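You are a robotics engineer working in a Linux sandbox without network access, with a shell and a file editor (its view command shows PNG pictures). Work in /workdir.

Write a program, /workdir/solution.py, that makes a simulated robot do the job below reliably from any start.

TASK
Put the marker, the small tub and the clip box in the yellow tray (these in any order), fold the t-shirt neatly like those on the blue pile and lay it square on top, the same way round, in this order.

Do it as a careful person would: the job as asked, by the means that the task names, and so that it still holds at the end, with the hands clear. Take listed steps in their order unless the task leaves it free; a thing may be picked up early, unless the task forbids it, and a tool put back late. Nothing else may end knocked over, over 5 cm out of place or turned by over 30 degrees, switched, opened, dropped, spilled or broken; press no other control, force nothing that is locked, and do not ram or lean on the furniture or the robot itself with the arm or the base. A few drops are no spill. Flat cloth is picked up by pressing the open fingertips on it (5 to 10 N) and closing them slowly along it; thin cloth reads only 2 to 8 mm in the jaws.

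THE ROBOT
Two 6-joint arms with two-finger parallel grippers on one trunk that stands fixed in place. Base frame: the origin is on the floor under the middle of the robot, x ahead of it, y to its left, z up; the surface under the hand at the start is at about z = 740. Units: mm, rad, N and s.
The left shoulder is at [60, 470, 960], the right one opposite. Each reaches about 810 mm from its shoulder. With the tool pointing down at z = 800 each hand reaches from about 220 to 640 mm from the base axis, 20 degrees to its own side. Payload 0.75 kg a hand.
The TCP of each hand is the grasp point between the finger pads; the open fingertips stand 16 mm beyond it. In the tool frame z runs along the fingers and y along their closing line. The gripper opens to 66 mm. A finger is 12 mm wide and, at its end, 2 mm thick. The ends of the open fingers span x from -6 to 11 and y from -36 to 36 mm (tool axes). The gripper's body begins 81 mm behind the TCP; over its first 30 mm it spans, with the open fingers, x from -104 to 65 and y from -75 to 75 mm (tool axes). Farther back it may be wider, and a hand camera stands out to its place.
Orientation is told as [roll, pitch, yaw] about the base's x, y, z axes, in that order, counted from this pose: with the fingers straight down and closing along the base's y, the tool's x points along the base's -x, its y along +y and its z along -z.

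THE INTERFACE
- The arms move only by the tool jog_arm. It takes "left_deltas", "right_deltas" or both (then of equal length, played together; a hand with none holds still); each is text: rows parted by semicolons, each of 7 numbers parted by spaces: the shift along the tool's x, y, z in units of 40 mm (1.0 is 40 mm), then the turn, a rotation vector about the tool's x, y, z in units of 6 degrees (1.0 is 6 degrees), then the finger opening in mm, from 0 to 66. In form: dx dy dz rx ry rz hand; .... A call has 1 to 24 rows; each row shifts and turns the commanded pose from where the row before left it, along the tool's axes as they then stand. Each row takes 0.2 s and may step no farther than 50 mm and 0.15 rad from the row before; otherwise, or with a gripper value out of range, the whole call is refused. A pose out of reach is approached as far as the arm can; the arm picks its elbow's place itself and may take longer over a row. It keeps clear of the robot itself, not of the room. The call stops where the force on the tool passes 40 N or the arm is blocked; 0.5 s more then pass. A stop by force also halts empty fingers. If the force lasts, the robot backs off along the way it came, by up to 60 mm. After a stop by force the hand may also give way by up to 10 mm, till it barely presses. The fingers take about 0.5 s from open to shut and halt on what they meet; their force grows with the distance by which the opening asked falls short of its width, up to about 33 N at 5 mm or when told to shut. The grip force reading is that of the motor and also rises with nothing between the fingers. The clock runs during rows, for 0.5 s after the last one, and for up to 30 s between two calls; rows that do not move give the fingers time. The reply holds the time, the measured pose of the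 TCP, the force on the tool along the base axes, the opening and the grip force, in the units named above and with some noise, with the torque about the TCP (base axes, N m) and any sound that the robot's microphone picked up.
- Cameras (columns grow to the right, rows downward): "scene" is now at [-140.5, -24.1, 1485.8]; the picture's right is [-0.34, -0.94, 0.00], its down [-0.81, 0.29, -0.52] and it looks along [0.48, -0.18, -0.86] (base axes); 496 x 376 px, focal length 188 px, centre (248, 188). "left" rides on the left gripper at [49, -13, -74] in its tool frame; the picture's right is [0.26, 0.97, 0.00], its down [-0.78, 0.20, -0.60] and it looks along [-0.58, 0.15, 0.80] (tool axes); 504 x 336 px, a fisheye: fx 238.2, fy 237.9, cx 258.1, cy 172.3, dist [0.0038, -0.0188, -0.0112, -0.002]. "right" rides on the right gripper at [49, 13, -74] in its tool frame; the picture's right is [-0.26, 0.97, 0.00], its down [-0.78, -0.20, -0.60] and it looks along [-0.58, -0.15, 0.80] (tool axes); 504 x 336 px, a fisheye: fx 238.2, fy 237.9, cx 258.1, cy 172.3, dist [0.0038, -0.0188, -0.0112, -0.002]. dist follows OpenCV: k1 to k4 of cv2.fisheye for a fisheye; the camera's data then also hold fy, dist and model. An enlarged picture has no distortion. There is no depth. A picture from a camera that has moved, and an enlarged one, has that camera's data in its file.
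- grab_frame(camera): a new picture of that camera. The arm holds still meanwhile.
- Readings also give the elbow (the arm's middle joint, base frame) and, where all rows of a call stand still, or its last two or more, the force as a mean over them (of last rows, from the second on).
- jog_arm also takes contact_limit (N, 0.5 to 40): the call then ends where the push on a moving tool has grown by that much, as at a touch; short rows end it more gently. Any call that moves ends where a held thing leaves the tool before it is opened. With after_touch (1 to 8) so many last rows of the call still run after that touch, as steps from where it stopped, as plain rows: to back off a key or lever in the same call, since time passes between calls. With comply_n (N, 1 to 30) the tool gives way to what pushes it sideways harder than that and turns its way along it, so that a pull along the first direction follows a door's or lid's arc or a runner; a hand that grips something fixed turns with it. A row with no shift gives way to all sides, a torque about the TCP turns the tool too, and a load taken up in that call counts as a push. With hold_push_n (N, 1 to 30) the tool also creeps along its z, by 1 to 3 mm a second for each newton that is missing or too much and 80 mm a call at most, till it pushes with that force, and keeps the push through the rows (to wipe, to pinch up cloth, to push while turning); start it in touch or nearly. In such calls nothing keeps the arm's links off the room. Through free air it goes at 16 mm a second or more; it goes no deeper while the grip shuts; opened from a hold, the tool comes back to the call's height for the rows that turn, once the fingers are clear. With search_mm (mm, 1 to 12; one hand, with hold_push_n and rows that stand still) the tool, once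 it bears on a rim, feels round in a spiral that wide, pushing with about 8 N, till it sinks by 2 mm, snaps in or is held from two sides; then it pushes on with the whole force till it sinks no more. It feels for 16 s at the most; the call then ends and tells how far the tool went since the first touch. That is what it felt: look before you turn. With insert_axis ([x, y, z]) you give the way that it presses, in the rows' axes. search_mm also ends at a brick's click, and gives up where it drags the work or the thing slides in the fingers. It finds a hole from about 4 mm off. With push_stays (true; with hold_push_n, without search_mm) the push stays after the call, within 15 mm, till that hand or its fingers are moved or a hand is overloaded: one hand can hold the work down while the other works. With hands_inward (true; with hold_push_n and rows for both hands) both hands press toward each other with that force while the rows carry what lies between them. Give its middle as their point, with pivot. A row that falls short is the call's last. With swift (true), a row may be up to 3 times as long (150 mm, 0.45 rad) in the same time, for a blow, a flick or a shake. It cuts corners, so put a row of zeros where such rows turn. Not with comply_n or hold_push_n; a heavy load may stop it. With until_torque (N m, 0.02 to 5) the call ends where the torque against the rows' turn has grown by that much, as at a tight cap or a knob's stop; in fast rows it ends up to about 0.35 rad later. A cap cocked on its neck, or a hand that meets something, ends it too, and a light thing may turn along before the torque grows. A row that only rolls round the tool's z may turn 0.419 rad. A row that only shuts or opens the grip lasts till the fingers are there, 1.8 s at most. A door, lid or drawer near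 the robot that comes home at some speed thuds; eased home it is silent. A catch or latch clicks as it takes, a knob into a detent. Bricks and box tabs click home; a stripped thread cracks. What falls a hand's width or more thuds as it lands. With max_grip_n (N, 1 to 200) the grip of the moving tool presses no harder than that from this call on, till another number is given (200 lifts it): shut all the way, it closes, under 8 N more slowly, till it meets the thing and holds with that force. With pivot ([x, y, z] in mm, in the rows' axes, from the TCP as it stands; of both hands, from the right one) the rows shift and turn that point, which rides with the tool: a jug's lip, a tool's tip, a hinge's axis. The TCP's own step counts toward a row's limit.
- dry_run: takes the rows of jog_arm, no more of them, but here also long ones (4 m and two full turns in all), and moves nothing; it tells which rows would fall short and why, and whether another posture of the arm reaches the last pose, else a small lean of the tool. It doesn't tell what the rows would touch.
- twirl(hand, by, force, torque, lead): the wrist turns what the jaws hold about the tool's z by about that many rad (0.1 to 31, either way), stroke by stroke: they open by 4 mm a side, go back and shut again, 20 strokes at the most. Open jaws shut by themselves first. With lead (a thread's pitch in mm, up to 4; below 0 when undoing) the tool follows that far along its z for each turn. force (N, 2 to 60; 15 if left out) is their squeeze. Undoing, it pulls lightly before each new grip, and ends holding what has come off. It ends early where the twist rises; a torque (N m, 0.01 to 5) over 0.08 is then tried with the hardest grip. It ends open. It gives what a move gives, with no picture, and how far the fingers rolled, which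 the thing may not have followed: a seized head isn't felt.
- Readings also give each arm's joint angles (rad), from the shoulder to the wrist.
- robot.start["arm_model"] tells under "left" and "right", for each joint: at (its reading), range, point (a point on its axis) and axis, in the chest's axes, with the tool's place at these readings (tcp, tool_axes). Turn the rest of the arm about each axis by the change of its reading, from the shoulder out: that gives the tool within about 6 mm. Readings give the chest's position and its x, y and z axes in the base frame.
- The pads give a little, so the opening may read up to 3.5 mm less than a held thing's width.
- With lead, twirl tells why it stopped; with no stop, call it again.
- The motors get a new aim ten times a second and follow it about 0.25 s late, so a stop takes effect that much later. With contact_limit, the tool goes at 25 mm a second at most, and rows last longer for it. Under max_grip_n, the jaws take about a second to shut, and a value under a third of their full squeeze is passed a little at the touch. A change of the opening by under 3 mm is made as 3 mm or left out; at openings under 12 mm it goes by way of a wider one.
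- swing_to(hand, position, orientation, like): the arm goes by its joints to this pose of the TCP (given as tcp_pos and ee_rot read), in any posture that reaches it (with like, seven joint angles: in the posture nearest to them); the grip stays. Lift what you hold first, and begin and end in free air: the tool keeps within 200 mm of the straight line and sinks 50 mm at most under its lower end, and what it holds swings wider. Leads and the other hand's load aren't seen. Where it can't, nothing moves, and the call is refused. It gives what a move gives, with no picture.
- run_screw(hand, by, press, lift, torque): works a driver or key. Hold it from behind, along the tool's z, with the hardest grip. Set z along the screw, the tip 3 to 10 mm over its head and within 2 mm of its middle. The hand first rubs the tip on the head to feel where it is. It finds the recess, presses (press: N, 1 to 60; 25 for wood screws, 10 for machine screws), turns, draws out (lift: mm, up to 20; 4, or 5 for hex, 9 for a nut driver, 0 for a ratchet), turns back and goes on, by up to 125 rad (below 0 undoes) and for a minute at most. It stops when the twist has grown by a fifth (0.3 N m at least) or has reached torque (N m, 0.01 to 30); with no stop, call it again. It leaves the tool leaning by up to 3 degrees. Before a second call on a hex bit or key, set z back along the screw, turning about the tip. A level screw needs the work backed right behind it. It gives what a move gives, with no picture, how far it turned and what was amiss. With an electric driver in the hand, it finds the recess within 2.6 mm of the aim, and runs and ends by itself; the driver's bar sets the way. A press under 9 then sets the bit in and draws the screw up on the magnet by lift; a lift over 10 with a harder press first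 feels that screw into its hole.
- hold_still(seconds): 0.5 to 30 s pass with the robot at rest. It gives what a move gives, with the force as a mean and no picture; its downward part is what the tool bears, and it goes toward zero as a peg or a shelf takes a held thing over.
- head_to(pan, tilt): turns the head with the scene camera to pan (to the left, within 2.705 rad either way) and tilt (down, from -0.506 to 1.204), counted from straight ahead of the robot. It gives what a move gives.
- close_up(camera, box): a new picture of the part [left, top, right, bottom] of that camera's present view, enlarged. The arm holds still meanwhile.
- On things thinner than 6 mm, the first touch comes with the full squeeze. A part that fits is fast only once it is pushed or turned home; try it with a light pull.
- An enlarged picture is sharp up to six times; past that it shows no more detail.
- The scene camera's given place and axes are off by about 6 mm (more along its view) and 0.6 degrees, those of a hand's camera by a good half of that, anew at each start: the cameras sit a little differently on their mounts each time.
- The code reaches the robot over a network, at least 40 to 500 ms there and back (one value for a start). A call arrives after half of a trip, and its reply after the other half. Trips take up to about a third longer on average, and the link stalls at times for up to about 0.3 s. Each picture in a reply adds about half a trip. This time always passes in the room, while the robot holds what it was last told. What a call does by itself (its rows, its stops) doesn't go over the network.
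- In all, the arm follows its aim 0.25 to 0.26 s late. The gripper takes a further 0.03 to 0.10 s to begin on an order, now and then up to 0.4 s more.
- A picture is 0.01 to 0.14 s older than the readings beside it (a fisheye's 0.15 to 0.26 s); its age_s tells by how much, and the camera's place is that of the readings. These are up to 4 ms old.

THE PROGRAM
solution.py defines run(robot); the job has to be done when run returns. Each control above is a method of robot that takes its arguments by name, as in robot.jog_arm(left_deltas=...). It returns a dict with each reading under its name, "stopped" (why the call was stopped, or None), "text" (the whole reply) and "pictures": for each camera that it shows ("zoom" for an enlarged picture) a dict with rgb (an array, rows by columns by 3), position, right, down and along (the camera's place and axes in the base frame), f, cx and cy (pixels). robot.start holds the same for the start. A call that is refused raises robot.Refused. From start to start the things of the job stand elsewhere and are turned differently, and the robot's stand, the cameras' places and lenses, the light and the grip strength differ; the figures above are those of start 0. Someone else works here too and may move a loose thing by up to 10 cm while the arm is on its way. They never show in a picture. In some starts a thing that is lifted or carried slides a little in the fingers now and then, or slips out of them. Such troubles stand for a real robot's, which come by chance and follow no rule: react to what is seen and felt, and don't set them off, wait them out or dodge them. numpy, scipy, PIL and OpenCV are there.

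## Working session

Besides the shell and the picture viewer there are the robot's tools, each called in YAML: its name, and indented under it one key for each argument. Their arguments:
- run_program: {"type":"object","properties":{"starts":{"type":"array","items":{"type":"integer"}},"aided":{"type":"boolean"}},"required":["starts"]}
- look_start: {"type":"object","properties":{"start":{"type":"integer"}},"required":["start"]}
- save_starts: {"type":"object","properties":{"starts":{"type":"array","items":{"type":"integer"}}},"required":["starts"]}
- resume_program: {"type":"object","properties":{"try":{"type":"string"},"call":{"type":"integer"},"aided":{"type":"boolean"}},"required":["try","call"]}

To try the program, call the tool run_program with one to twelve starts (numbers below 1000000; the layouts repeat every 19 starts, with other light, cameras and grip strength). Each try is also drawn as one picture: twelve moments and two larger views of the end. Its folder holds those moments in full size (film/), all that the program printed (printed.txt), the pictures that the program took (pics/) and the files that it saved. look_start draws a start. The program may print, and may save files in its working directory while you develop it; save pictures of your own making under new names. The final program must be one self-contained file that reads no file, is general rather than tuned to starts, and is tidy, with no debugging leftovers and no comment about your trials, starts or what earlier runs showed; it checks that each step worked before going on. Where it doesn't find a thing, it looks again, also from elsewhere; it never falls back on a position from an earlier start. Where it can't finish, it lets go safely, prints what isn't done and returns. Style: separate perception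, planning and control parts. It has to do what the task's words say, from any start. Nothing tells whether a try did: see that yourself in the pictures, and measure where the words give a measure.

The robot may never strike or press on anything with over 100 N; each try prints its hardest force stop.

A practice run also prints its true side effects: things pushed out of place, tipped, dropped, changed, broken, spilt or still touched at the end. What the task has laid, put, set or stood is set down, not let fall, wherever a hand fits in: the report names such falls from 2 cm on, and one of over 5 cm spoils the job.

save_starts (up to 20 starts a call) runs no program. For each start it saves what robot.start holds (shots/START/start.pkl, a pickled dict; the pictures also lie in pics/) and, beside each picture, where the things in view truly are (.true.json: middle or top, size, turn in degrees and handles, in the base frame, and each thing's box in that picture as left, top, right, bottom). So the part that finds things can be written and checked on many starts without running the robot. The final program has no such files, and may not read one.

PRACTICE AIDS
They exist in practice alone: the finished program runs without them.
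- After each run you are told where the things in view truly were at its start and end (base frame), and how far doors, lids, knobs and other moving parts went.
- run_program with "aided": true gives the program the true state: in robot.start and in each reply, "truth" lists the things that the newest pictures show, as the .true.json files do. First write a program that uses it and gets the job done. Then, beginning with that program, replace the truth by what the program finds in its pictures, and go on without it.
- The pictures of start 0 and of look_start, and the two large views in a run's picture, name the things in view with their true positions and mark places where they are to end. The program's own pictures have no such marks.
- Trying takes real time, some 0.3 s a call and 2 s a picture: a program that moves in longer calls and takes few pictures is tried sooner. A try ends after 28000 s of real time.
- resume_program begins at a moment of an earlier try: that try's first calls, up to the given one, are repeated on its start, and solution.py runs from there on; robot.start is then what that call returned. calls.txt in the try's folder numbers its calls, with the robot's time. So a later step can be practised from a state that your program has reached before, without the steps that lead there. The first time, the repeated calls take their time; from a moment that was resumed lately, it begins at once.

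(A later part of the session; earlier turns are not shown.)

View /workdir/tmp/a.png

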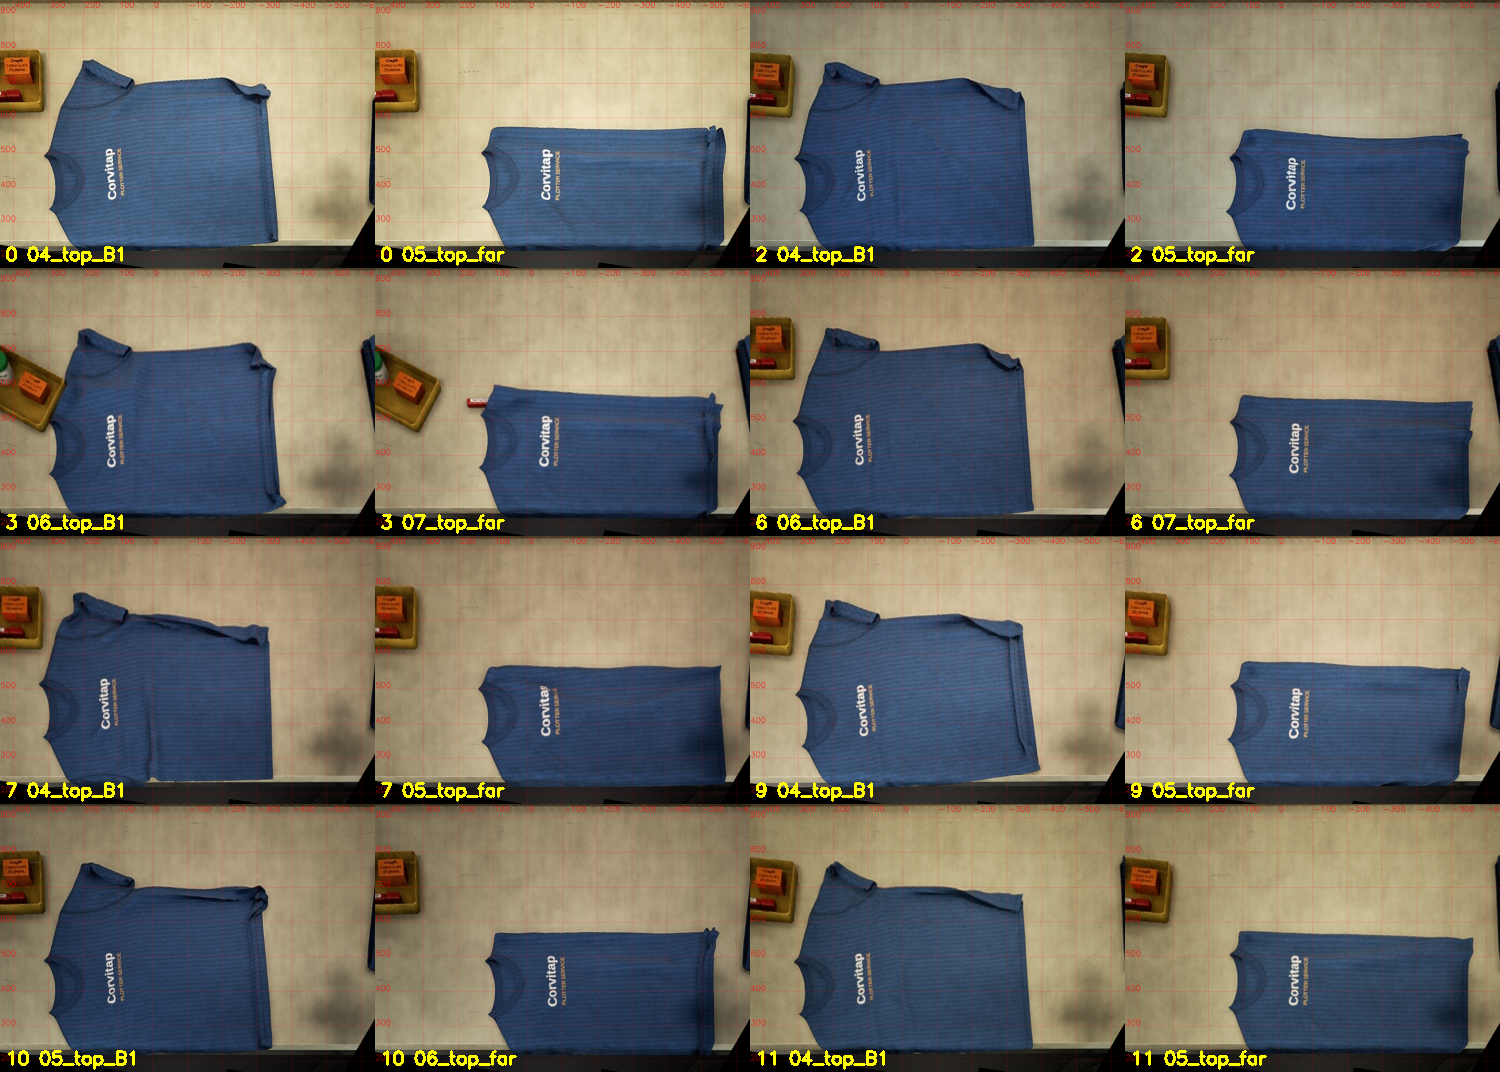

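```bash
cd /workdir && ls && ls p && wc -l p/* && cat p/a_base.py p/c_plan.py p/c2_shirt.py p/d_ctl.py
```

```text
big.py
cal0.py
cal1.py
cal2.py
cal3.py
cal4.py
cal5.py
cal6.py
fake.py
mk.sh
mock.py
ms.py
multi.py
p
pics
pics.py
runs
sag.py
shots
solution.py
src
start0
tcl.py
tmp
viz.py
a_base.py
b2_cloth.py
b_see.py
c2_shirt.py
c_plan.py
d_ctl.py
x1.py
x2.py
x3.py
x_dbg.py
x_lib.py
  100 p/a_base.py
   81 p/b2_cloth.py
  196 p/b_see.py
    9 p/c2_shirt.py
   38 p/c_plan.py
  201 p/d_ctl.py
   17 p/x1.py
   43 p/x2.py
   91 p/x3.py
   74 p/x_dbg.py
   48 p/x_lib.py
  898 total
"""Puts three small things in a tray, folds a t-shirt and lays it on the pile.

Units are mm and degrees, in the base frame.  A hand's place is that of its fingertips.
"""
import cv2
import numpy as np
from scipy import ndimage
from scipy.optimize import least_squares
from scipy.spatial.transform import Rotation

LEFT, RIGHT = HANDS = ('left', 'right')
SIDE = {LEFT: 1, RIGHT: -1}
TABLE = 740.0
TABLE_FRONT = 240.0

UPPER_ARM, FOREARM, WRIST_TO_TCP, TCP_TO_TIP = 305.9, 300.0, 200.0, 16.0
UPPER_ARM_BEND = 0.1974
SHOULDER = {hand: np.array([60.0, 470.0 * SIDE[hand], 960.0]) for hand in HANDS}
TOOL_DOWN = np.diag([-1.0, 1.0, -1.0])
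OPEN = 66.0


class Failure(Exception):
    """A step did not work and cannot be put right."""


# ---------------------------------------------------------------- geometry

def vec(*values):
    return np.array(values, float)


def at(xy, height=0.0):
    """The point that lies height above the table at xy."""
    return vec(xy[0], xy[1], TABLE + height)


def norm(v):
    return np.linalg.norm(v, axis=-1)


def unit(v):
    return v / (norm(v) + 1e-9)


def heading(v):
    return np.degrees(np.arctan2(v[1], v[0]))


def toward(angle):
    return vec(np.cos(np.radians(angle)), np.sin(np.radians(angle)))


def wrap(angle, period=360.0):
    return (angle + period / 2) % period - period / 2


def spin(rotvec):
    """The matrix of a rotation vector given in degrees."""
    return Rotation.from_rotvec(np.radians(rotvec)).as_matrix()


def spin_of(matrix):
    return np.degrees(Rotation.from_matrix(matrix).as_rotvec())


def azimuth(hand, point):
    return heading(np.asarray(point)[:2] - SHOULDER[hand][:2])


def arm_angles(hand, wrist):
    """Distance of the wrist from the shoulder, the shoulder's angle and the forearm's direction."""
    offset = wrist - SHOULDER[hand]
    radius, distance = norm(offset[..., :2]), norm(offset)
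    span = np.clip(distance, 20.0, UPPER_ARM + FOREARM - 0.1)
    slope = np.arctan2(radius, offset[..., 2])
    at_shoulder = np.arccos((UPPER_ARM ** 2 + span ** 2 - FOREARM ** 2) / (2 * UPPER_ARM * span))
    at_wrist = np.arccos((FOREARM ** 2 + span ** 2 - UPPER_ARM ** 2) / (2 * FOREARM * span))
    level = np.sin(slope + at_wrist) / np.maximum(radius, 1.0)
    forearm = np.stack([offset[..., 0] * level, offset[..., 1] * level, np.cos(slope + at_wrist)], -1)
    return distance, slope - at_shoulder - UPPER_ARM_BEND, forearm


def joint_axes(hand, tcp, axes):
    """Direction and a point of each of the six joint axes, from the shoulder out."""
    wrist = tcp - WRIST_TO_TCP * axes[:, 2]
    forearm = arm_angles(hand, wrist)[2]
    across = vec(*toward(azimuth(hand, wrist) + 90), 0)
    return [(vec(0, 0, 1), SHOULDER[hand]), (across, SHOULDER[hand]), (across, wrist - FOREARM * forearm),
            (forearm, wrist), (unit(np.cross(forearm, axes[:, 2])), wrist), (axes[:, 2], wrist)]


def arm_error(joints, error):
    """The motion (matrix, shift) from the read to the true tool, for six joint offsets and a shift."""
    matrix, shift = np.eye(3), error[6:9].copy()
    for turn, (_, point) in zip(spin([axis * offset for (axis, _), offset in zip(joints, error)]), joints):
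        shift += matrix @ (point - turn @ point)
        matrix = matrix @ turn
    return matrix, shift


# ---------------------------------------------------------------- planning: tool poses

WRIST_REACH = 592.0
UPRIGHT = np.zeros(2)
LEANS = np.arange(-60.0, 130.0, 0.25)


def tool_axes(yaw, tilt):
    """tilt is the direction in which the fingers point away from straight down, as long as the angle."""
    return spin(vec(tilt[1], -tilt[0], 0)) @ spin(vec(0, 0, yaw)) @ TOOL_DOWN


def nearest_tilt(hand, tip, wanted, way):
    """The tilt that the arm allows, changed from the wanted one along way, and by how much even that is beyond it."""
    tilts = wanted + np.outer(LEANS, way)
    angles = np.radians(norm(tilts)) + 1e-9
    fingers = np.c_[np.radians(tilts) * (np.sin(angles) / angles)[:, None], -np.cos(angles)]
    distance, shoulder, forearm = arm_angles(hand, tip - (WRIST_TO_TCP + TCP_TO_TIP) * fingers)
    outward = toward(azimuth(hand, tip))
    bend = np.subtract(*(np.arctan2(v[:, :2] @ outward, -v[:, 2]) for v in (forearm, fingers)))
    steepest = 45 + 0.5 * max(tip[2] - TABLE - 20, 0)
    beyond = (np.maximum(distance - WRIST_REACH, 0) + 200 * np.maximum(shoulder - 1.17, 0)
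              + 100 * np.maximum(bend - 2.0, 0) + 10 * np.maximum(norm(tilts) - steepest, 0))
    best = np.argmin(beyond + 20 * np.maximum(0.6 - bend, 0) + 0.1 * abs(LEANS))
    return tilts[best], beyond[best]


def tool_pose(hand, tip, yaw, tilt=UPRIGHT):
    """Tool axes for the fingertips at tip, leaning outward as far as the reach needs it."""
    return tool_axes(yaw, nearest_tilt(hand, tip, tilt, toward(azimuth(hand, tip)))[0])


def level_tilt(hand, tip, yaw, lean=0.0):
    """The tilt about the closing line, which keeps both fingertips level, and by how much it is beyond the arm."""
    way = toward(yaw) * (1 if toward(yaw) @ toward(azimuth(hand, tip)) > 0 else -1)
    return nearest_tilt(hand, tip, lean * way, way)


SHIRT_LENGTH = 681.0
HALF_HEM = 245.0
TOP_HALF, HEM_HALF = 140.0, 129.0
COLLAR_LINE = [(0, 23), (45, 17), (77, 0), (86, 17)]
NECK = edge_points(mirrored(COLLAR_LINE + [(206, 62)]), COLLAR_LINE + [(170, 48)])
FOLDED_NECK = edge_points(mirrored(COLLAR_LINE + [(125, 31)]), COLLAR_LINE + [(125, 31)])
FAR_HEM = edge_points([(100, SHIRT_LENGTH), (-170, SHIRT_LENGTH)], [(-HALF_HEM + 3, 600), (-HALF_HEM + 10, 400)])
FAR_FOLD_HEM = edge_points([(100, SHIRT_LENGTH), (-HEM_HALF, SHIRT_LENGTH), (-HEM_HALF - 5, 400)])

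# ---------------------------------------------------------------- control

class Arm:
    """What one hand aims at, and the command that was last sent for it."""

    def __init__(self, hand):
        self.hand = hand
        self.tip, self.axes, self.yaw, self.tilt = None, None, 0.0, UPRIGHT
        self.opening = OPEN
        self.sent = None
        self.trim = (np.zeros(3), np.eye(3))


class Body:
    """Moves the hands to true places and takes pictures with true cameras."""

    ROW_TIME = 0.2
    HEAD = (-0.15, 0.85)

    def __init__(self, robot):
        self.robot, self.state = robot, robot.start
        self.calibration = Calibration()
        self.arms = {hand: Arm(hand) for hand in HANDS}
        self.scene = None
        for hand in HANDS:
            self.adopt(hand)

    # readings

    def reading(self, hand):
        axes = Rotation.from_euler('xyz', self.state[hand + '_ee_rot']).as_matrix() @ TOOL_DOWN
        return vec(*self.state[hand + '_tcp_pos']), axes

    def pose(self, hand):
        """The true fingertips and tool axes."""
        tcp, axes = self.reading(hand)
        matrix, shift = self.calibration.tool_error(hand, tcp, axes)
        return matrix @ (tcp + TCP_TO_TIP * axes[:, 2]) + shift, matrix @ axes

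    def tip(self, hand):
        return self.pose(hand)[0]

    def width(self, hand):
        return self.state[hand + '_gripper_width']

    # pictures

    def look(self, centre, radius):
        """An enlarged scene picture of the table round centre."""
        if self.scene is None:
            self.state = self.robot.head_to(pan=self.HEAD[0], tilt=self.HEAD[1])
            self.scene = Camera(self.robot.grab_frame(camera='scene')['pictures']['scene'])
        point = centre if len(centre) == 3 else at(centre)
        size = vec(*self.scene.rgb.shape[1::-1])
        half = np.minimum(self.scene.focal[0] * radius / self.scene.local(point)[2] * size / size[0], size / 2)
        middle = np.clip(self.scene.project(point), half, size - half)
        reply = self.robot.close_up(camera='scene', box=[int(v) for v in (*(middle - half), *(middle + half))])
        return Camera(reply['pictures']['zoom']).remounted(self.calibration.scene)

    def look_from(self, hand):
        camera = Camera(self.robot.grab_frame(camera=hand)['pictures'][hand]).remounted(self.calibration.mount[hand])
        return camera.carried(*self.calibration.tool_error(hand, *self.reading(hand)))

    # motion

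    def command(self, hand, tip, axes):
        """The pose to send, so that the soft arm comes to rest with its fingertips at tip."""
        tcp = tip - TCP_TO_TIP * axes[:, 2]
        matrix, shift = self.calibration.tool_error(hand, tcp, axes)
        sag = 0.02 * max(norm(tcp[:2] - SHOULDER[hand][:2]) - 280, 0)
        trim = self.arms[hand].trim
        return matrix.T @ (tcp - shift) + vec(0, 0, sag) + trim[0], trim[1] @ matrix.T @ axes

    def adopt(self, hand, turned=True):
        """Takes the place where the hand has got to as its aim and its command."""
        arm = self.arms[hand]
        tcp, axes = self.reading(hand)
        arm.tip, true_axes = self.pose(hand)
        arm.sent = (tcp, axes if turned else arm.sent[1])
        arm.trim = (np.zeros(3), np.eye(3) if turned else arm.trim[1])
        if turned:
            fingers = true_axes[:, 2]
            arm.axes, arm.tilt = true_axes, unit(fingers[:2]) * heading((-fingers[2], norm(fingers[:2])))
            arm.yaw += spin_of(tool_axes(arm.yaw, arm.tilt).T @ true_axes) @ vec(0, 0, -1)

    def send(self, rows, **options):
        """rows: for each hand a list of (tcp, axes, opening).  Tells whether all of them ran."""
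        for first in range(0, len(next(iter(rows.values()))), 24):
            texts, turning = {}, {}
            for hand, track in rows.items():
                arm, lines = self.arms[hand], []
                turning[hand] = norm(spin_of(arm.sent[1].T @ track[first:first + 24][-1][1])) > 2
                for tcp, axes, opening in track[first:first + 24]:
                    step = arm.sent[1].T @ (tcp - arm.sent[0]) / 40, spin_of(arm.sent[1].T @ axes) / 6
                    lines.append(' '.join(f'{v:.5f}' for v in (*step[0], *step[1], opening)))
                    arm.sent, arm.opening = (tcp, axes), opening
                texts[hand + '_deltas'] = ';'.join(lines)
            self.state = self.robot.jog_arm(**texts, **options)
            if self.state['stopped']:
                for hand in rows:
                    self.adopt(hand, turning[hand] or 'measured' in self.state['stopped'])
                return False
        return True

    def move(self, paths, speed=240.0, opening=None, **options):
        """paths: for each hand equally many way points (tip, yaw, tilt); yaw and tilt may be left out."""
        swift = speed > 245 and not options
        longest, widest = (145.0, 25.0) if swift else (48.0, 8.3)
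        rows = {hand: [] for hand in paths}
        for points in zip(*paths.values()):
            legs = {hand: self.leg(hand, *point) for hand, point in zip(paths, points)}
            count = int(np.ceil(max(leg[0] for leg in legs.values()) / (speed * self.ROW_TIME) + 1e-6))
            while True:
                tracks = {hand: [leg[1](k / count) for k in range(1, count + 1)] for hand, leg in legs.items()}
                excess = 0.0
                for hand, track in tracks.items():
                    poses = [rows[hand][-1] if rows[hand] else self.arms[hand].sent] + track
                    for a, b in zip(poses, poses[1:]):
                        excess = max(excess, norm(b[0] - a[0]) / longest, norm(spin_of(a[1].T @ b[1])) / widest)
                if excess <= 1:
                    break
                if count > 200:
                    raise Failure('no smooth path for the hands')
                count = int(np.ceil(count * excess))
            for hand, track in tracks.items():
                rows[hand] += [(*pose, self.arms[hand].opening if opening is None else opening) for pose in track]
        return self.send(rows, **(dict(swift=True) if swift else options))

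    def leg(self, hand, tip, yaw=None, tilt=None):
        """Makes the way point the hand's aim; gives the way's length and the command along it."""
        arm = self.arms[hand]
        start = vec(*arm.tip, arm.yaw, *arm.tilt)
        end = vec(*tip, arm.yaw if yaw is None else yaw, *(arm.tilt if tilt is None else tilt))
        leftover = spin_of(arm.axes @ tool_pose(hand, arm.tip, arm.yaw, arm.tilt).T)

        def along(part):
            now = start + (end - start) * part
            return self.command(hand, now[:3], spin(leftover * (1 - part)) @ tool_pose(hand, now[:3], now[3], now[4:]))

        arm.tip, arm.yaw, arm.tilt = end[:3], end[3], end[4:]
        arm.axes = tool_pose(hand, arm.tip, arm.yaw, arm.tilt)
        return norm(end[:3] - start[:3]), along

    def shift(self, hands, by, **options):
        return self.move({hand: [(self.arms[hand].tip + by,)] for hand in hands}, **options)

    def settle(self, hands, within=3.0, tries=2):
        """Trims the commands until the hands stand where they aim."""
        for _ in range(tries):
            off = []
            for hand in hands:
                arm = self.arms[hand]
                tip, axes = self.pose(hand)
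                turn = spin_of(arm.axes @ axes.T)
                if norm(arm.tip - tip) > within or norm(turn) > 0.5 * within:
                    arm.trim = (arm.trim[0] + arm.tip - tip, spin(turn) @ arm.trim[1])
                    off.append(hand)
            if not off:
                return
            self.shift(off, np.zeros(3))

    def swing(self, hand, tip, yaw):
        arm = self.arms[hand]
        arm.tip, arm.yaw, arm.tilt, arm.trim = tip, yaw, UPRIGHT, (np.zeros(3), np.eye(3))
        arm.axes = tool_pose(hand, tip, yaw)
        arm.sent = self.command(hand, tip, arm.axes)
        orientation = Rotation.from_matrix(arm.sent[1] @ TOOL_DOWN).as_euler('xyz')
        self.state = self.robot.swing_to(hand=hand, position=arm.sent[0].tolist(), orientation=orientation.tolist())

    def fingers(self, hands, openings, **options):
        """Rows that stand still, one for each opening."""
        done = self.send({hand: [(*self.arms[hand].sent, float(w)) for w in openings] for hand in hands}, **options)
        if done and 'hold_push_n' in options:
            for hand in hands:
                self.adopt(hand, turned=False)
        return done

    # hands out of the way, calibration

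    def park(self, hands=HANDS):
        self.move({hand: [(vec(340, 480 * SIDE[hand], 980), 0, UPRIGHT)] for hand in hands}, speed=600)

    def calibrate(self):
        stands = [(350, 400, 985, 0, 0), (550, 300, 985, 50, 0), (550, 300, 985, -70, 0), (570, 170, 985, -35, 25),
                  (330, 150, 985, -30, 0), (450, 300, 940, 0, -20), (650, 400, 965, 0, 20)]
        for hand in HANDS:
            self.swing(hand, vec(130, 720 * SIDE[hand], 1070), 50 * SIDE[hand])
        views = [self.look((560, y), 380) for y in (300, -100, -480, -780)]
        shots = []
        for x, y, z, yaw, lean in stands:
            tips = {hand: vec(x, y * SIDE[hand], z) for hand in HANDS}
            self.move({hand: [(tip, yaw * SIDE[hand], lean * toward(azimuth(hand, tip)))] for hand, tip in tips.items()}, speed=400)
            self.fingers(HANDS, [OPEN] * 2)
            for hand in HANDS:
                camera = self.look_from(hand)
                shots.append((hand, *self.reading(hand), camera))
        solved = self.calibration.solve(views, shots)
        self.park()
        return solved
```

```bash
cd /workdir && cat p/x_dbg.py p/x_lib.py p/x3.py
```

```text
import time, pickle, os
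IDS={0: [354.1, 222.8, 1072.1, 329.2, -130.4, 1048.8], 1: [305.0, 737.0, 983.3, 329.9, -128.7, 998.6], 2: [450.2, 300.6, 998.9, 283.9, -59.3, 1045.0], 3: [367.2, 200.7, 1031.5, 277.9, -83.5, 1074.4], 4: [417.5, 282.0, 1011.6, 330.4, -127.6, 1036.7], 5: [369.7, 194.3, 1008.8, 335.3, -113.4, 996.2], 6: [356.6, 218.8, 1002.2, 281.6, -70.2, 1080.9], 7: [385.3, 249.2, 1050.6, 282.7, -64.9, 1040.4], 8: [260.1, 128.5, 1080.5, 341.7, -92.0, 995.2], 9: [378.4, 177.3, 1003.9, 341.7, -93.5, 1040.7], 10: [356.9, 217.4, 1002.0, 279.7, -76.4, 1082.1], 11: [301.1, 187.9, 1089.4, 337.8, -105.3, 1031.4], 12: [359.2, 214.0, 1019.8, 341.0, -95.0, 1002.4], 13: [307.2, 177.3, 1090.3, 282.4, -65.7, 1086.2], 14: [358.5, 216.1, 993.2, 344.2, -82.5, 996.6], 15: [362.2, 208.7, 1004.9, 335.0, -114.7, 1001.7], 16: [406.9, 212.5, 993.4, 343.2, -87.0, 1009.6], 17: [354.7, 221.9, 1019.4, 278.6, -80.2, 1084.8], 18: [300.9, 744.0, 1068.7, 333.3, -119.1, 985.3]}
import builtins
_LOG=open('log.txt','w'); _T0=time.time(); _N=[0]
np.set_printoptions(precision=1,suppress=True,linewidth=200)
def log(*a): builtins.print(*a,file=_LOG,flush=True)
def start_id(robot):
    v=np.array(robot.start['left_tcp_pos']+robot.start['right_tcp_pos'])
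    return min(IDS,key=lambda i:np.linalg.norm(v-IDS[i]))
_send=Body.send
def _logged(s,rows,**o):
    ok=_send(s,rows,**o); r=s.state
    ex=[k for k in r if 'reach' in k or 'sound' in k or 'short' in k]
    log(f"  #{s.robot.n} t={r['t']:.1f} r={time.time()-_T0:.0f} n={len(next(iter(rows.values())))}",{k:v for k,v in o.items()},*[f"{h[0].upper()}{s.tip(h).round()} e{(s.tip(h)-s.arms[h].tip).round()} a{spin_of(s.pose(h)[1]@s.arms[h].axes.T).round()} F{np.round(r[h+'_force'])} w{s.width(h)}" for h in rows],r['stopped'] or '',*[(k,r[k]) for k in ex])
    return ok
Body.send=_logged
class Spy:
    def __init__(s,r): s.r=r; s.truth=r.start.get('truth'); s.n=0
    def __getattr__(s,k):
        f=getattr(s.r,k)
        if k in('start','Refused'): return f
        def g(**kw):
            s.n+=1; o=f(**kw)
            if k in('grab_frame','close_up'): s.truth=o.get('truth')
            return o
        return g
_init=Body.__init__
Body.__init__=lambda s,r:_init(s,Spy(r))
def truth(b,name,key='centre'):
    for t in b.robot.truth or []:
        if t['name']==name and key in t: return t
def save(name,obj):
    _N[0]+=1; fn=f'm{_N[0]:02d}_{name}'
    if isinstance(obj,np.ndarray): cv2.imwrite(fn+'.png',obj[:,:,::-1])
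    else: pickle.dump(obj,open(fn+'.pkl','wb'))
def note(b,name):
    t=truth(b,'work t-shirt'); log('##',name,'call',b.robot.n,'t',b.state['t'],t and {k:v for k,v in t.items() if k not in('name','box')}); return t
def snap(b,name,p,r):
    c=b.look(vec(*p),r); save(name,c.rgb); return note(b,name)
WIDE=Map((170,940),(-640,440),1.5)
MID=Map((170,700),(-330,420),1.0)
def survey(b,name):
    cams=[b.look((500,y),420) for y in (-300,120)]
    img=WIDE.view(cams,TABLE+4); save('top_'+name,img); note(b,name); return img
def stage1(b):
    def see(name):
        b.look((480,200),450); return truth(b,name)
    T=see('yellow tray'); tr=vec(*T['centre'][:2]); ty=T['yaw']+90
    Q=spin(vec(0,0,ty))[:2,:2]
    for name,slot,z,op in (('small tub',(25,60),16,66),('clip box',(25,-45),6,66),('marker',(-38,0),4,45)):
        t=see(name)
        for k in range(3):
            p=vec(*t['centre'][:2])
            yaw=azimuth(LEFT,p) if name=='small tub' else wrap(t['yaw']+45,180)-45
            tl=level_tilt(LEFT,at(p,z),yaw)[0]
            if k==0: b.move({LEFT:[(at(p,160),yaw,tl)]},speed=500,opening=op)
            b.move({LEFT:[(at(p,65),yaw,tl)]},opening=op); b.settle([LEFT])
            b.look_from(LEFT); t=truth(b,name) or t
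            if norm(vec(*t['centre'][:2])-p)<4: break
            log('MOVED',name,p,t)
        b.move({LEFT:[(at(p,z),yaw)]},speed=100)
        b.fingers([LEFT],[0],max_grip_n=15)
        g=tr+Q@vec(*slot); y2=yaw if name=='small tub' else ty-90
        b.move({LEFT:[(at(p,120),),(at(g,120),y2,UPRIGHT),(at(g,z+22),y2)]}); b.settle([LEFT])
        b.move({LEFT:[(at(g,z-8),y2)]},speed=25,contact_limit=4)
        b.fingers([LEFT],[min(66,b.width(LEFT)+14)]*2)
        b.move({LEFT:[(at(g,130),),(vec(300,520,950),-20)]})
    p=tr+Q@vec(0,108)
    b.move({LEFT:[(at(p,90),ty),(at(p,50),ty)]},opening=30); b.settle([LEFT]); b.move({LEFT:[(at(p,10),ty)]})
    b.fingers([LEFT],[0],max_grip_n=200)
    b.move({LEFT:[(at((460,500),12),ty),(at((700,535),12),ty)]},speed=120); b.fingers([LEFT],[30,30])
    b.move({LEFT:[(at((680,535),120),ty)]},opening=40); log(see('yellow tray'))
    return p,ty
def down_axis(b,H): return unit(sum(b.arms[h].axes.T@vec(0,0,-1) for h in H)).tolist()
def pinch(b,spots,op=56,push=10,hover=28,least=2.8,base=0,lean={}):
    """spots: hand -> (xy,yaw)"""
    H=list(spots)
    T={h:level_tilt(h,at(p,base),y,lean.get(h,0)) for h,(p,y) in spots.items()}; log('tilts',T)
    b.move({h:[(at(p,base+130),y,T[h][0])] for h,(p,y) in spots.items()},speed=500,opening=op)
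    for attempt in range(3):
        b.move({h:[(at(spots[h][0],base+hover),)] for h in H},opening=op); b.settle(H)
        b.move({h:[(at(spots[h][0],base+2),)] for h in H},speed=100)
        o=dict(hold_push_n=push,insert_axis=down_axis(b,H))
        for k in range(3):
            z=[b.tip(h)[2] for h in H]
            b.fingers(H,[op]*3,**o)
            if all(b.state[h+'_force'][2]>0.6*push or zz-b.tip(h)[2]<1.5 for h,zz in zip(H,z)): break
        b.fingers(H,[0,0],**o)
        b.shift(H,vec(0,0,30),speed=60)
        log('PINCH',[(h,b.width(h),b.state[h+'_finger_force']) for h in H])
        H=[h for h in H if b.width(h)<least]
        if not H or attempt==2: break
        op=66; push=12
        b.fingers(H,[op]*2)
def letgo(b,H=HANDS,op=40):
    b.fingers(H,[op]*2)
    b.move({h:[(b.arms[h].tip-b.arms[h].axes[:,2]*40+vec(0,0,15),),(b.arms[h].tip-b.arms[h].axes[:,2]*60+vec(0,0,110),)] for h in H},speed=300)
def two(pts,y0,sp,yl=0,yr=0):
    return {LEFT:[(vec(x,y0+sp/2,TABLE+z),yl,UPRIGHT) for x,z in pts],RIGHT:[(vec(x,y0-sp/2,TABLE+z),yr,UPRIGHT) for x,z in pts]}
def pair(rows,yl=0,yr=0):
    return {LEFT:[(vec(r[0],r[1],TABLE+r[2]),yl) for r in rows],RIGHT:[(vec(r[3],r[4],TABLE+r[5]),yr) for r in rows]}
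def cloth(b,name,ignore=None):
    return Cloth(WIDE,survey(b,name),WIDE.xy[...,1]<-600 if ignore is None else ignore)
def find(c,edge,angles=range(60,121,3),**k):
    fr,s=c.find(edge,angles,**k); log('FIND',fr.origin,round(fr.angle,1),round(s,2)); return fr
def release(b,op=40,press=False):
    if press:
        o=dict(hold_push_n=4,insert_axis=down_axis(b,HANDS))
        b.fingers(HANDS,[0]*4,**o); b.fingers(HANDS,[20,35,50,60],**o)
    else: b.fingers(HANDS,[op]*2)
    b.move({h:[(b.arms[h].tip+vec(0,0,45),),(b.arms[h].tip+vec(0,0,130)-40*b.arms[h].axes[:,2]*vec(1,1,0),)] for h in HANDS},speed=300)
def piles(b):
    P=sorted([t for t in b.robot.truth or [] if t['name'].startswith('folded')],key=lambda t:-t['centre'][2])
    log('PILE',[(t['centre'],t['yaw']) for t in P]); return P
def pile_frame(b,where):
    c=b.look(where,300); save('zoom_pile',dict(cam=c.__dict__,truth=b.robot.truth)); P=piles(b)
    if not P:
        b.move({RIGHT:[(at(vec(*where)-vec(60,0),300),0,UPRIGHT)]},speed=500); b.look_from(RIGHT); P=piles(b)
    return Frame(P[0]['centre'][:2],P[0]['yaw']+90)
def close_view(b,name,centre,z):
    c=b.look(centre,330); save('mid_'+name,MID.view([c],TABLE+z)); save('zoom_'+name,dict(cam=c.__dict__,truth=b.robot.truth)); note(b,name)
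STARTS=[0,2,3,4,6,7,9,10,11,12,13,16]
def strip(b):
    pinch(b,{LEFT:((420,-8),-50),RIGHT:((334,-403),-23)},hover=35,least=1.5)
    sp=535; y0=-80
    p=two([(480,680)],y0,sp); p[LEFT].insert(0,(vec(430,40,950),-50)); p[RIGHT].insert(0,(vec(350,-400,950),0))
    b.move(p,speed=400)
    b.move(two([(300,560),(205,540),(215,260),(300,100)],y0,sp))
    b.move(pair([(720,200,100,620,-310,70),(735,200,25,660,-305,20)]))
    letgo(b); b.park(); c=cloth(b,'B1')
    neck=find(c,NECK); hem=find(c,FAR_HEM)
    pinch(b,{LEFT:(neck.place((-TOP_HALF,64)),neck.angle-180),RIGHT:(hem.place((-HEM_HALF,655)),hem.angle-180)})
    y0=-222; sp=605
    p=two([(480,200)],y0+110,sp,-90,-90); q=two([(215,400),(215,250),(300,110),(505,60),(553,15)],y0,sp,-90,-90)
    p={h:p[h]+q[h] for h in HANDS}; p[RIGHT][-1][0][0]-=8
    b.move(p)
    release(b); b.park(); c=cloth(b,'far')
    neck=find(c,FOLDED_NECK); hem=find(c,FAR_FOLD_HEM)
    P={LEFT:neck.place((TOP_HALF,64)),RIGHT:hem.place((HEM_HALF,655))}
    pinch(b,{LEFT:(P[LEFT],neck.angle-180),RIGHT:(P[RIGHT],hem.angle-180)})
    top=220; d=unit(P[LEFT]-P[RIGHT]); m=(P[LEFT]+P[RIGHT])/2; a=toward(heading(d)-90)
    b.move({h:[(at(m+SIDE[h]*d*300+a*x,z),) for x,z in ((40,80),(top-25,top))] for h in HANDS},speed=200)
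    b.move({h:[(at(m+SIDE[h]*d*300+a*x,z),) for x,z in ((70,90),(5,15))] for h in HANDS},speed=150)
    release(b); b.park(); return cloth(b,'near')
def drag(b,pile,goal):
    for attempt in range(3):
        grip=(0,25); p=pile.place(grip); yaw=azimuth(RIGHT,p) if attempt==0 else 20; tl=level_tilt(RIGHT,at(p,39),yaw)[0]
        b.move({RIGHT:[(at(p,170),yaw,tl)]},speed=500,opening=66); b.move({RIGHT:[(at(p,65),)]}); b.settle([RIGHT])
        b.move({RIGHT:[(at(p,38),)]},speed=100)
        b.fingers([RIGHT],[66]*4,hold_push_n=8,insert_axis=down_axis(b,[RIGHT]))
        z=b.arms[RIGHT].tip[2]-TABLE; turn=goal.angle-pile.angle
        b.move({RIGHT:[(at(goal.place(grip),z),yaw+turn,spin(vec(0,0,turn))[:2,:2]@tl)]},speed=120,hold_push_n=8,insert_axis=down_axis(b,[RIGHT]))
        b.adopt(RIGHT,turned=False); b.shift([RIGHT],vec(0,0,120)); b.move({RIGHT:[(vec(250,-650,1000),-20,UPRIGHT)]},speed=500)
        pile=pile_frame(b,goal.origin)
        if norm(pile.origin-goal.origin)<22 and abs(pile.angle)<8: break
    b.park(); return pile
def run(robot):
    k=STARTS.index(start_id(robot))
    U=[108,128][k%2]; press=k//2%2; slack=[35,20,5][k//4]; V=85
    log('VARIANT',U,press,slack)
    b=Body(robot); log('cal',b.calibrate(),time.time()-_T0); c=b.calibration
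    save('cal',(c.scene,c.arm,c.mount))
    home=pile_frame(b,(560,-740))
    stage1(b); b.park(); aside=drag(b,home,Frame((home.origin[0],-785),0)); note(b,'ready')
    c=strip(b)
    neck=find(c,FOLDED_NECK); half=U-slack/2; hang=SHIRT_LENGTH-V-10
    def grasp(neck,psi,**o):
        pinch(b,{h:(neck.place((SIDE[h]*U,V)),neck.angle+psi[h]) for h in HANDS},op=60,least=4.4,**o)
    def go(rows,psi,**o):
        b.move({h:[(at(Frame(c,ang).place((SIDE[h]*half,0)),z),ang+psi[h],UPRIGHT) for c,ang,z in rows] for h in HANDS},**o)
    def zlay(fold,ang,base,psi,name,top=378):
        a=toward(ang); hem=SHIRT_LENGTH-15-top
        go([(fold+a*(hem+10),ang,base+hang+20)],psi,speed=200); b.fingers(HANDS,[0]*3)
        snap(b,name+'hang',(*(fold+a*hem),1050),400)
        go([(fold+a*(hem+10),ang,base+hang),(fold+a*(hem-25),ang,base+hang-30),(fold-a*0,ang,base+hang-hem-10)],psi,speed=160)
        snap(b,name+'half',(*(fold+a*150),900),400)
        L=top-V-5
        go([(fold+a*50,ang,base+L-25),(fold+a*(L-90),ang,base+130),(fold+a*(L-10),ang,base+50),(fold+a*L,ang,base+28)],psi,speed=160)
        snap(b,name+'laid',(*(fold+a*200),800),330)
        release(b,50,press); b.park()
    psi={LEFT:-141,RIGHT:-39}
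    grasp(neck,psi,lean={LEFT:20})
    m=neck.place((0,V))
    go([(m+vec(0,-15),neck.angle,70),((420,-20),80,200),((420,-60),55,360),((410,-30),20,520),((380,40),0,hang+40),((250,205),0,hang+35)],psi,speed=200)
    b.fingers(HANDS,[0]*3); snap(b,'parkhang',(250,205,1050),400)
    go([((250,205),0,hang+5),((285,205),0,hang-30),((420,205),0,hang-170),((235,205),0,hang-350)],psi,speed=160)
    snap(b,'parkhalf',(330,205,900),400)
    go([((270,205),0,hang-380),((410,205),0,110),((480,205),0,50),((490,205),0,22)],psi,speed=160)
    snap(b,'parklaid',(400,205,800),330)
    release(b,50,press); b.park()
    close_view(b,'parked',(400,190),15)
    pile=drag(b,aside,Frame((392,-112),0))
    c=cloth(b,'both',Frame(pile.origin,pile.angle).local(WIDE.xy)[...,0]<165)
    neck=find(c,FOLDED_NECK,range(-30,31,3))
    psi={LEFT:-50,RIGHT:50}
    grasp(neck,psi)
    m=neck.place((0,V))
    go([(m-vec(10,0),neck.angle,70),(m-vec(170,0),0,250),((380,190),0,400),((330,150),0,580),((400,60),0,660)],psi,speed=200)
    zlay(pile.place((0,186)),pile.angle,39,psi,'final')
    close_view(b,'onpile',pile.origin,50); piles(b)
    # push back
    def push(hand,pile,by):
        n=-pile.axes[0]; p=pile.place((143,0))-unit(by)*0+pile.axes[1]*(-(by@pile.axes[1])/(by@n)*120)
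        yaw=pile.angle-90; tl=n*15
        b.move({hand:[(at(p-n*45,180),yaw,tl)]},speed=500,opening=66); b.move({hand:[(at(p-n*45,40),)]}); b.settle([hand])
        b.move({hand:[(at(p-n*45,9),)]},speed=100); b.settle([hand])
        b.move({hand:[(at(p,9),),(at(p+by,9),)]},speed=100)
        b.move({hand:[(at(p+by-n*30,15),),(at(p+by-n*50,180),)]}); b.park([hand])
    push(LEFT,pile,vec(30,-150))
    P=pile_frame(b,pile.origin+vec(30,-150)); close_view(b,'push1',P.origin,50)
    push(RIGHT,P,home.origin-P.origin)
    pile_frame(b,home.origin); snap(b,'end',(*home.origin,780),280)
```

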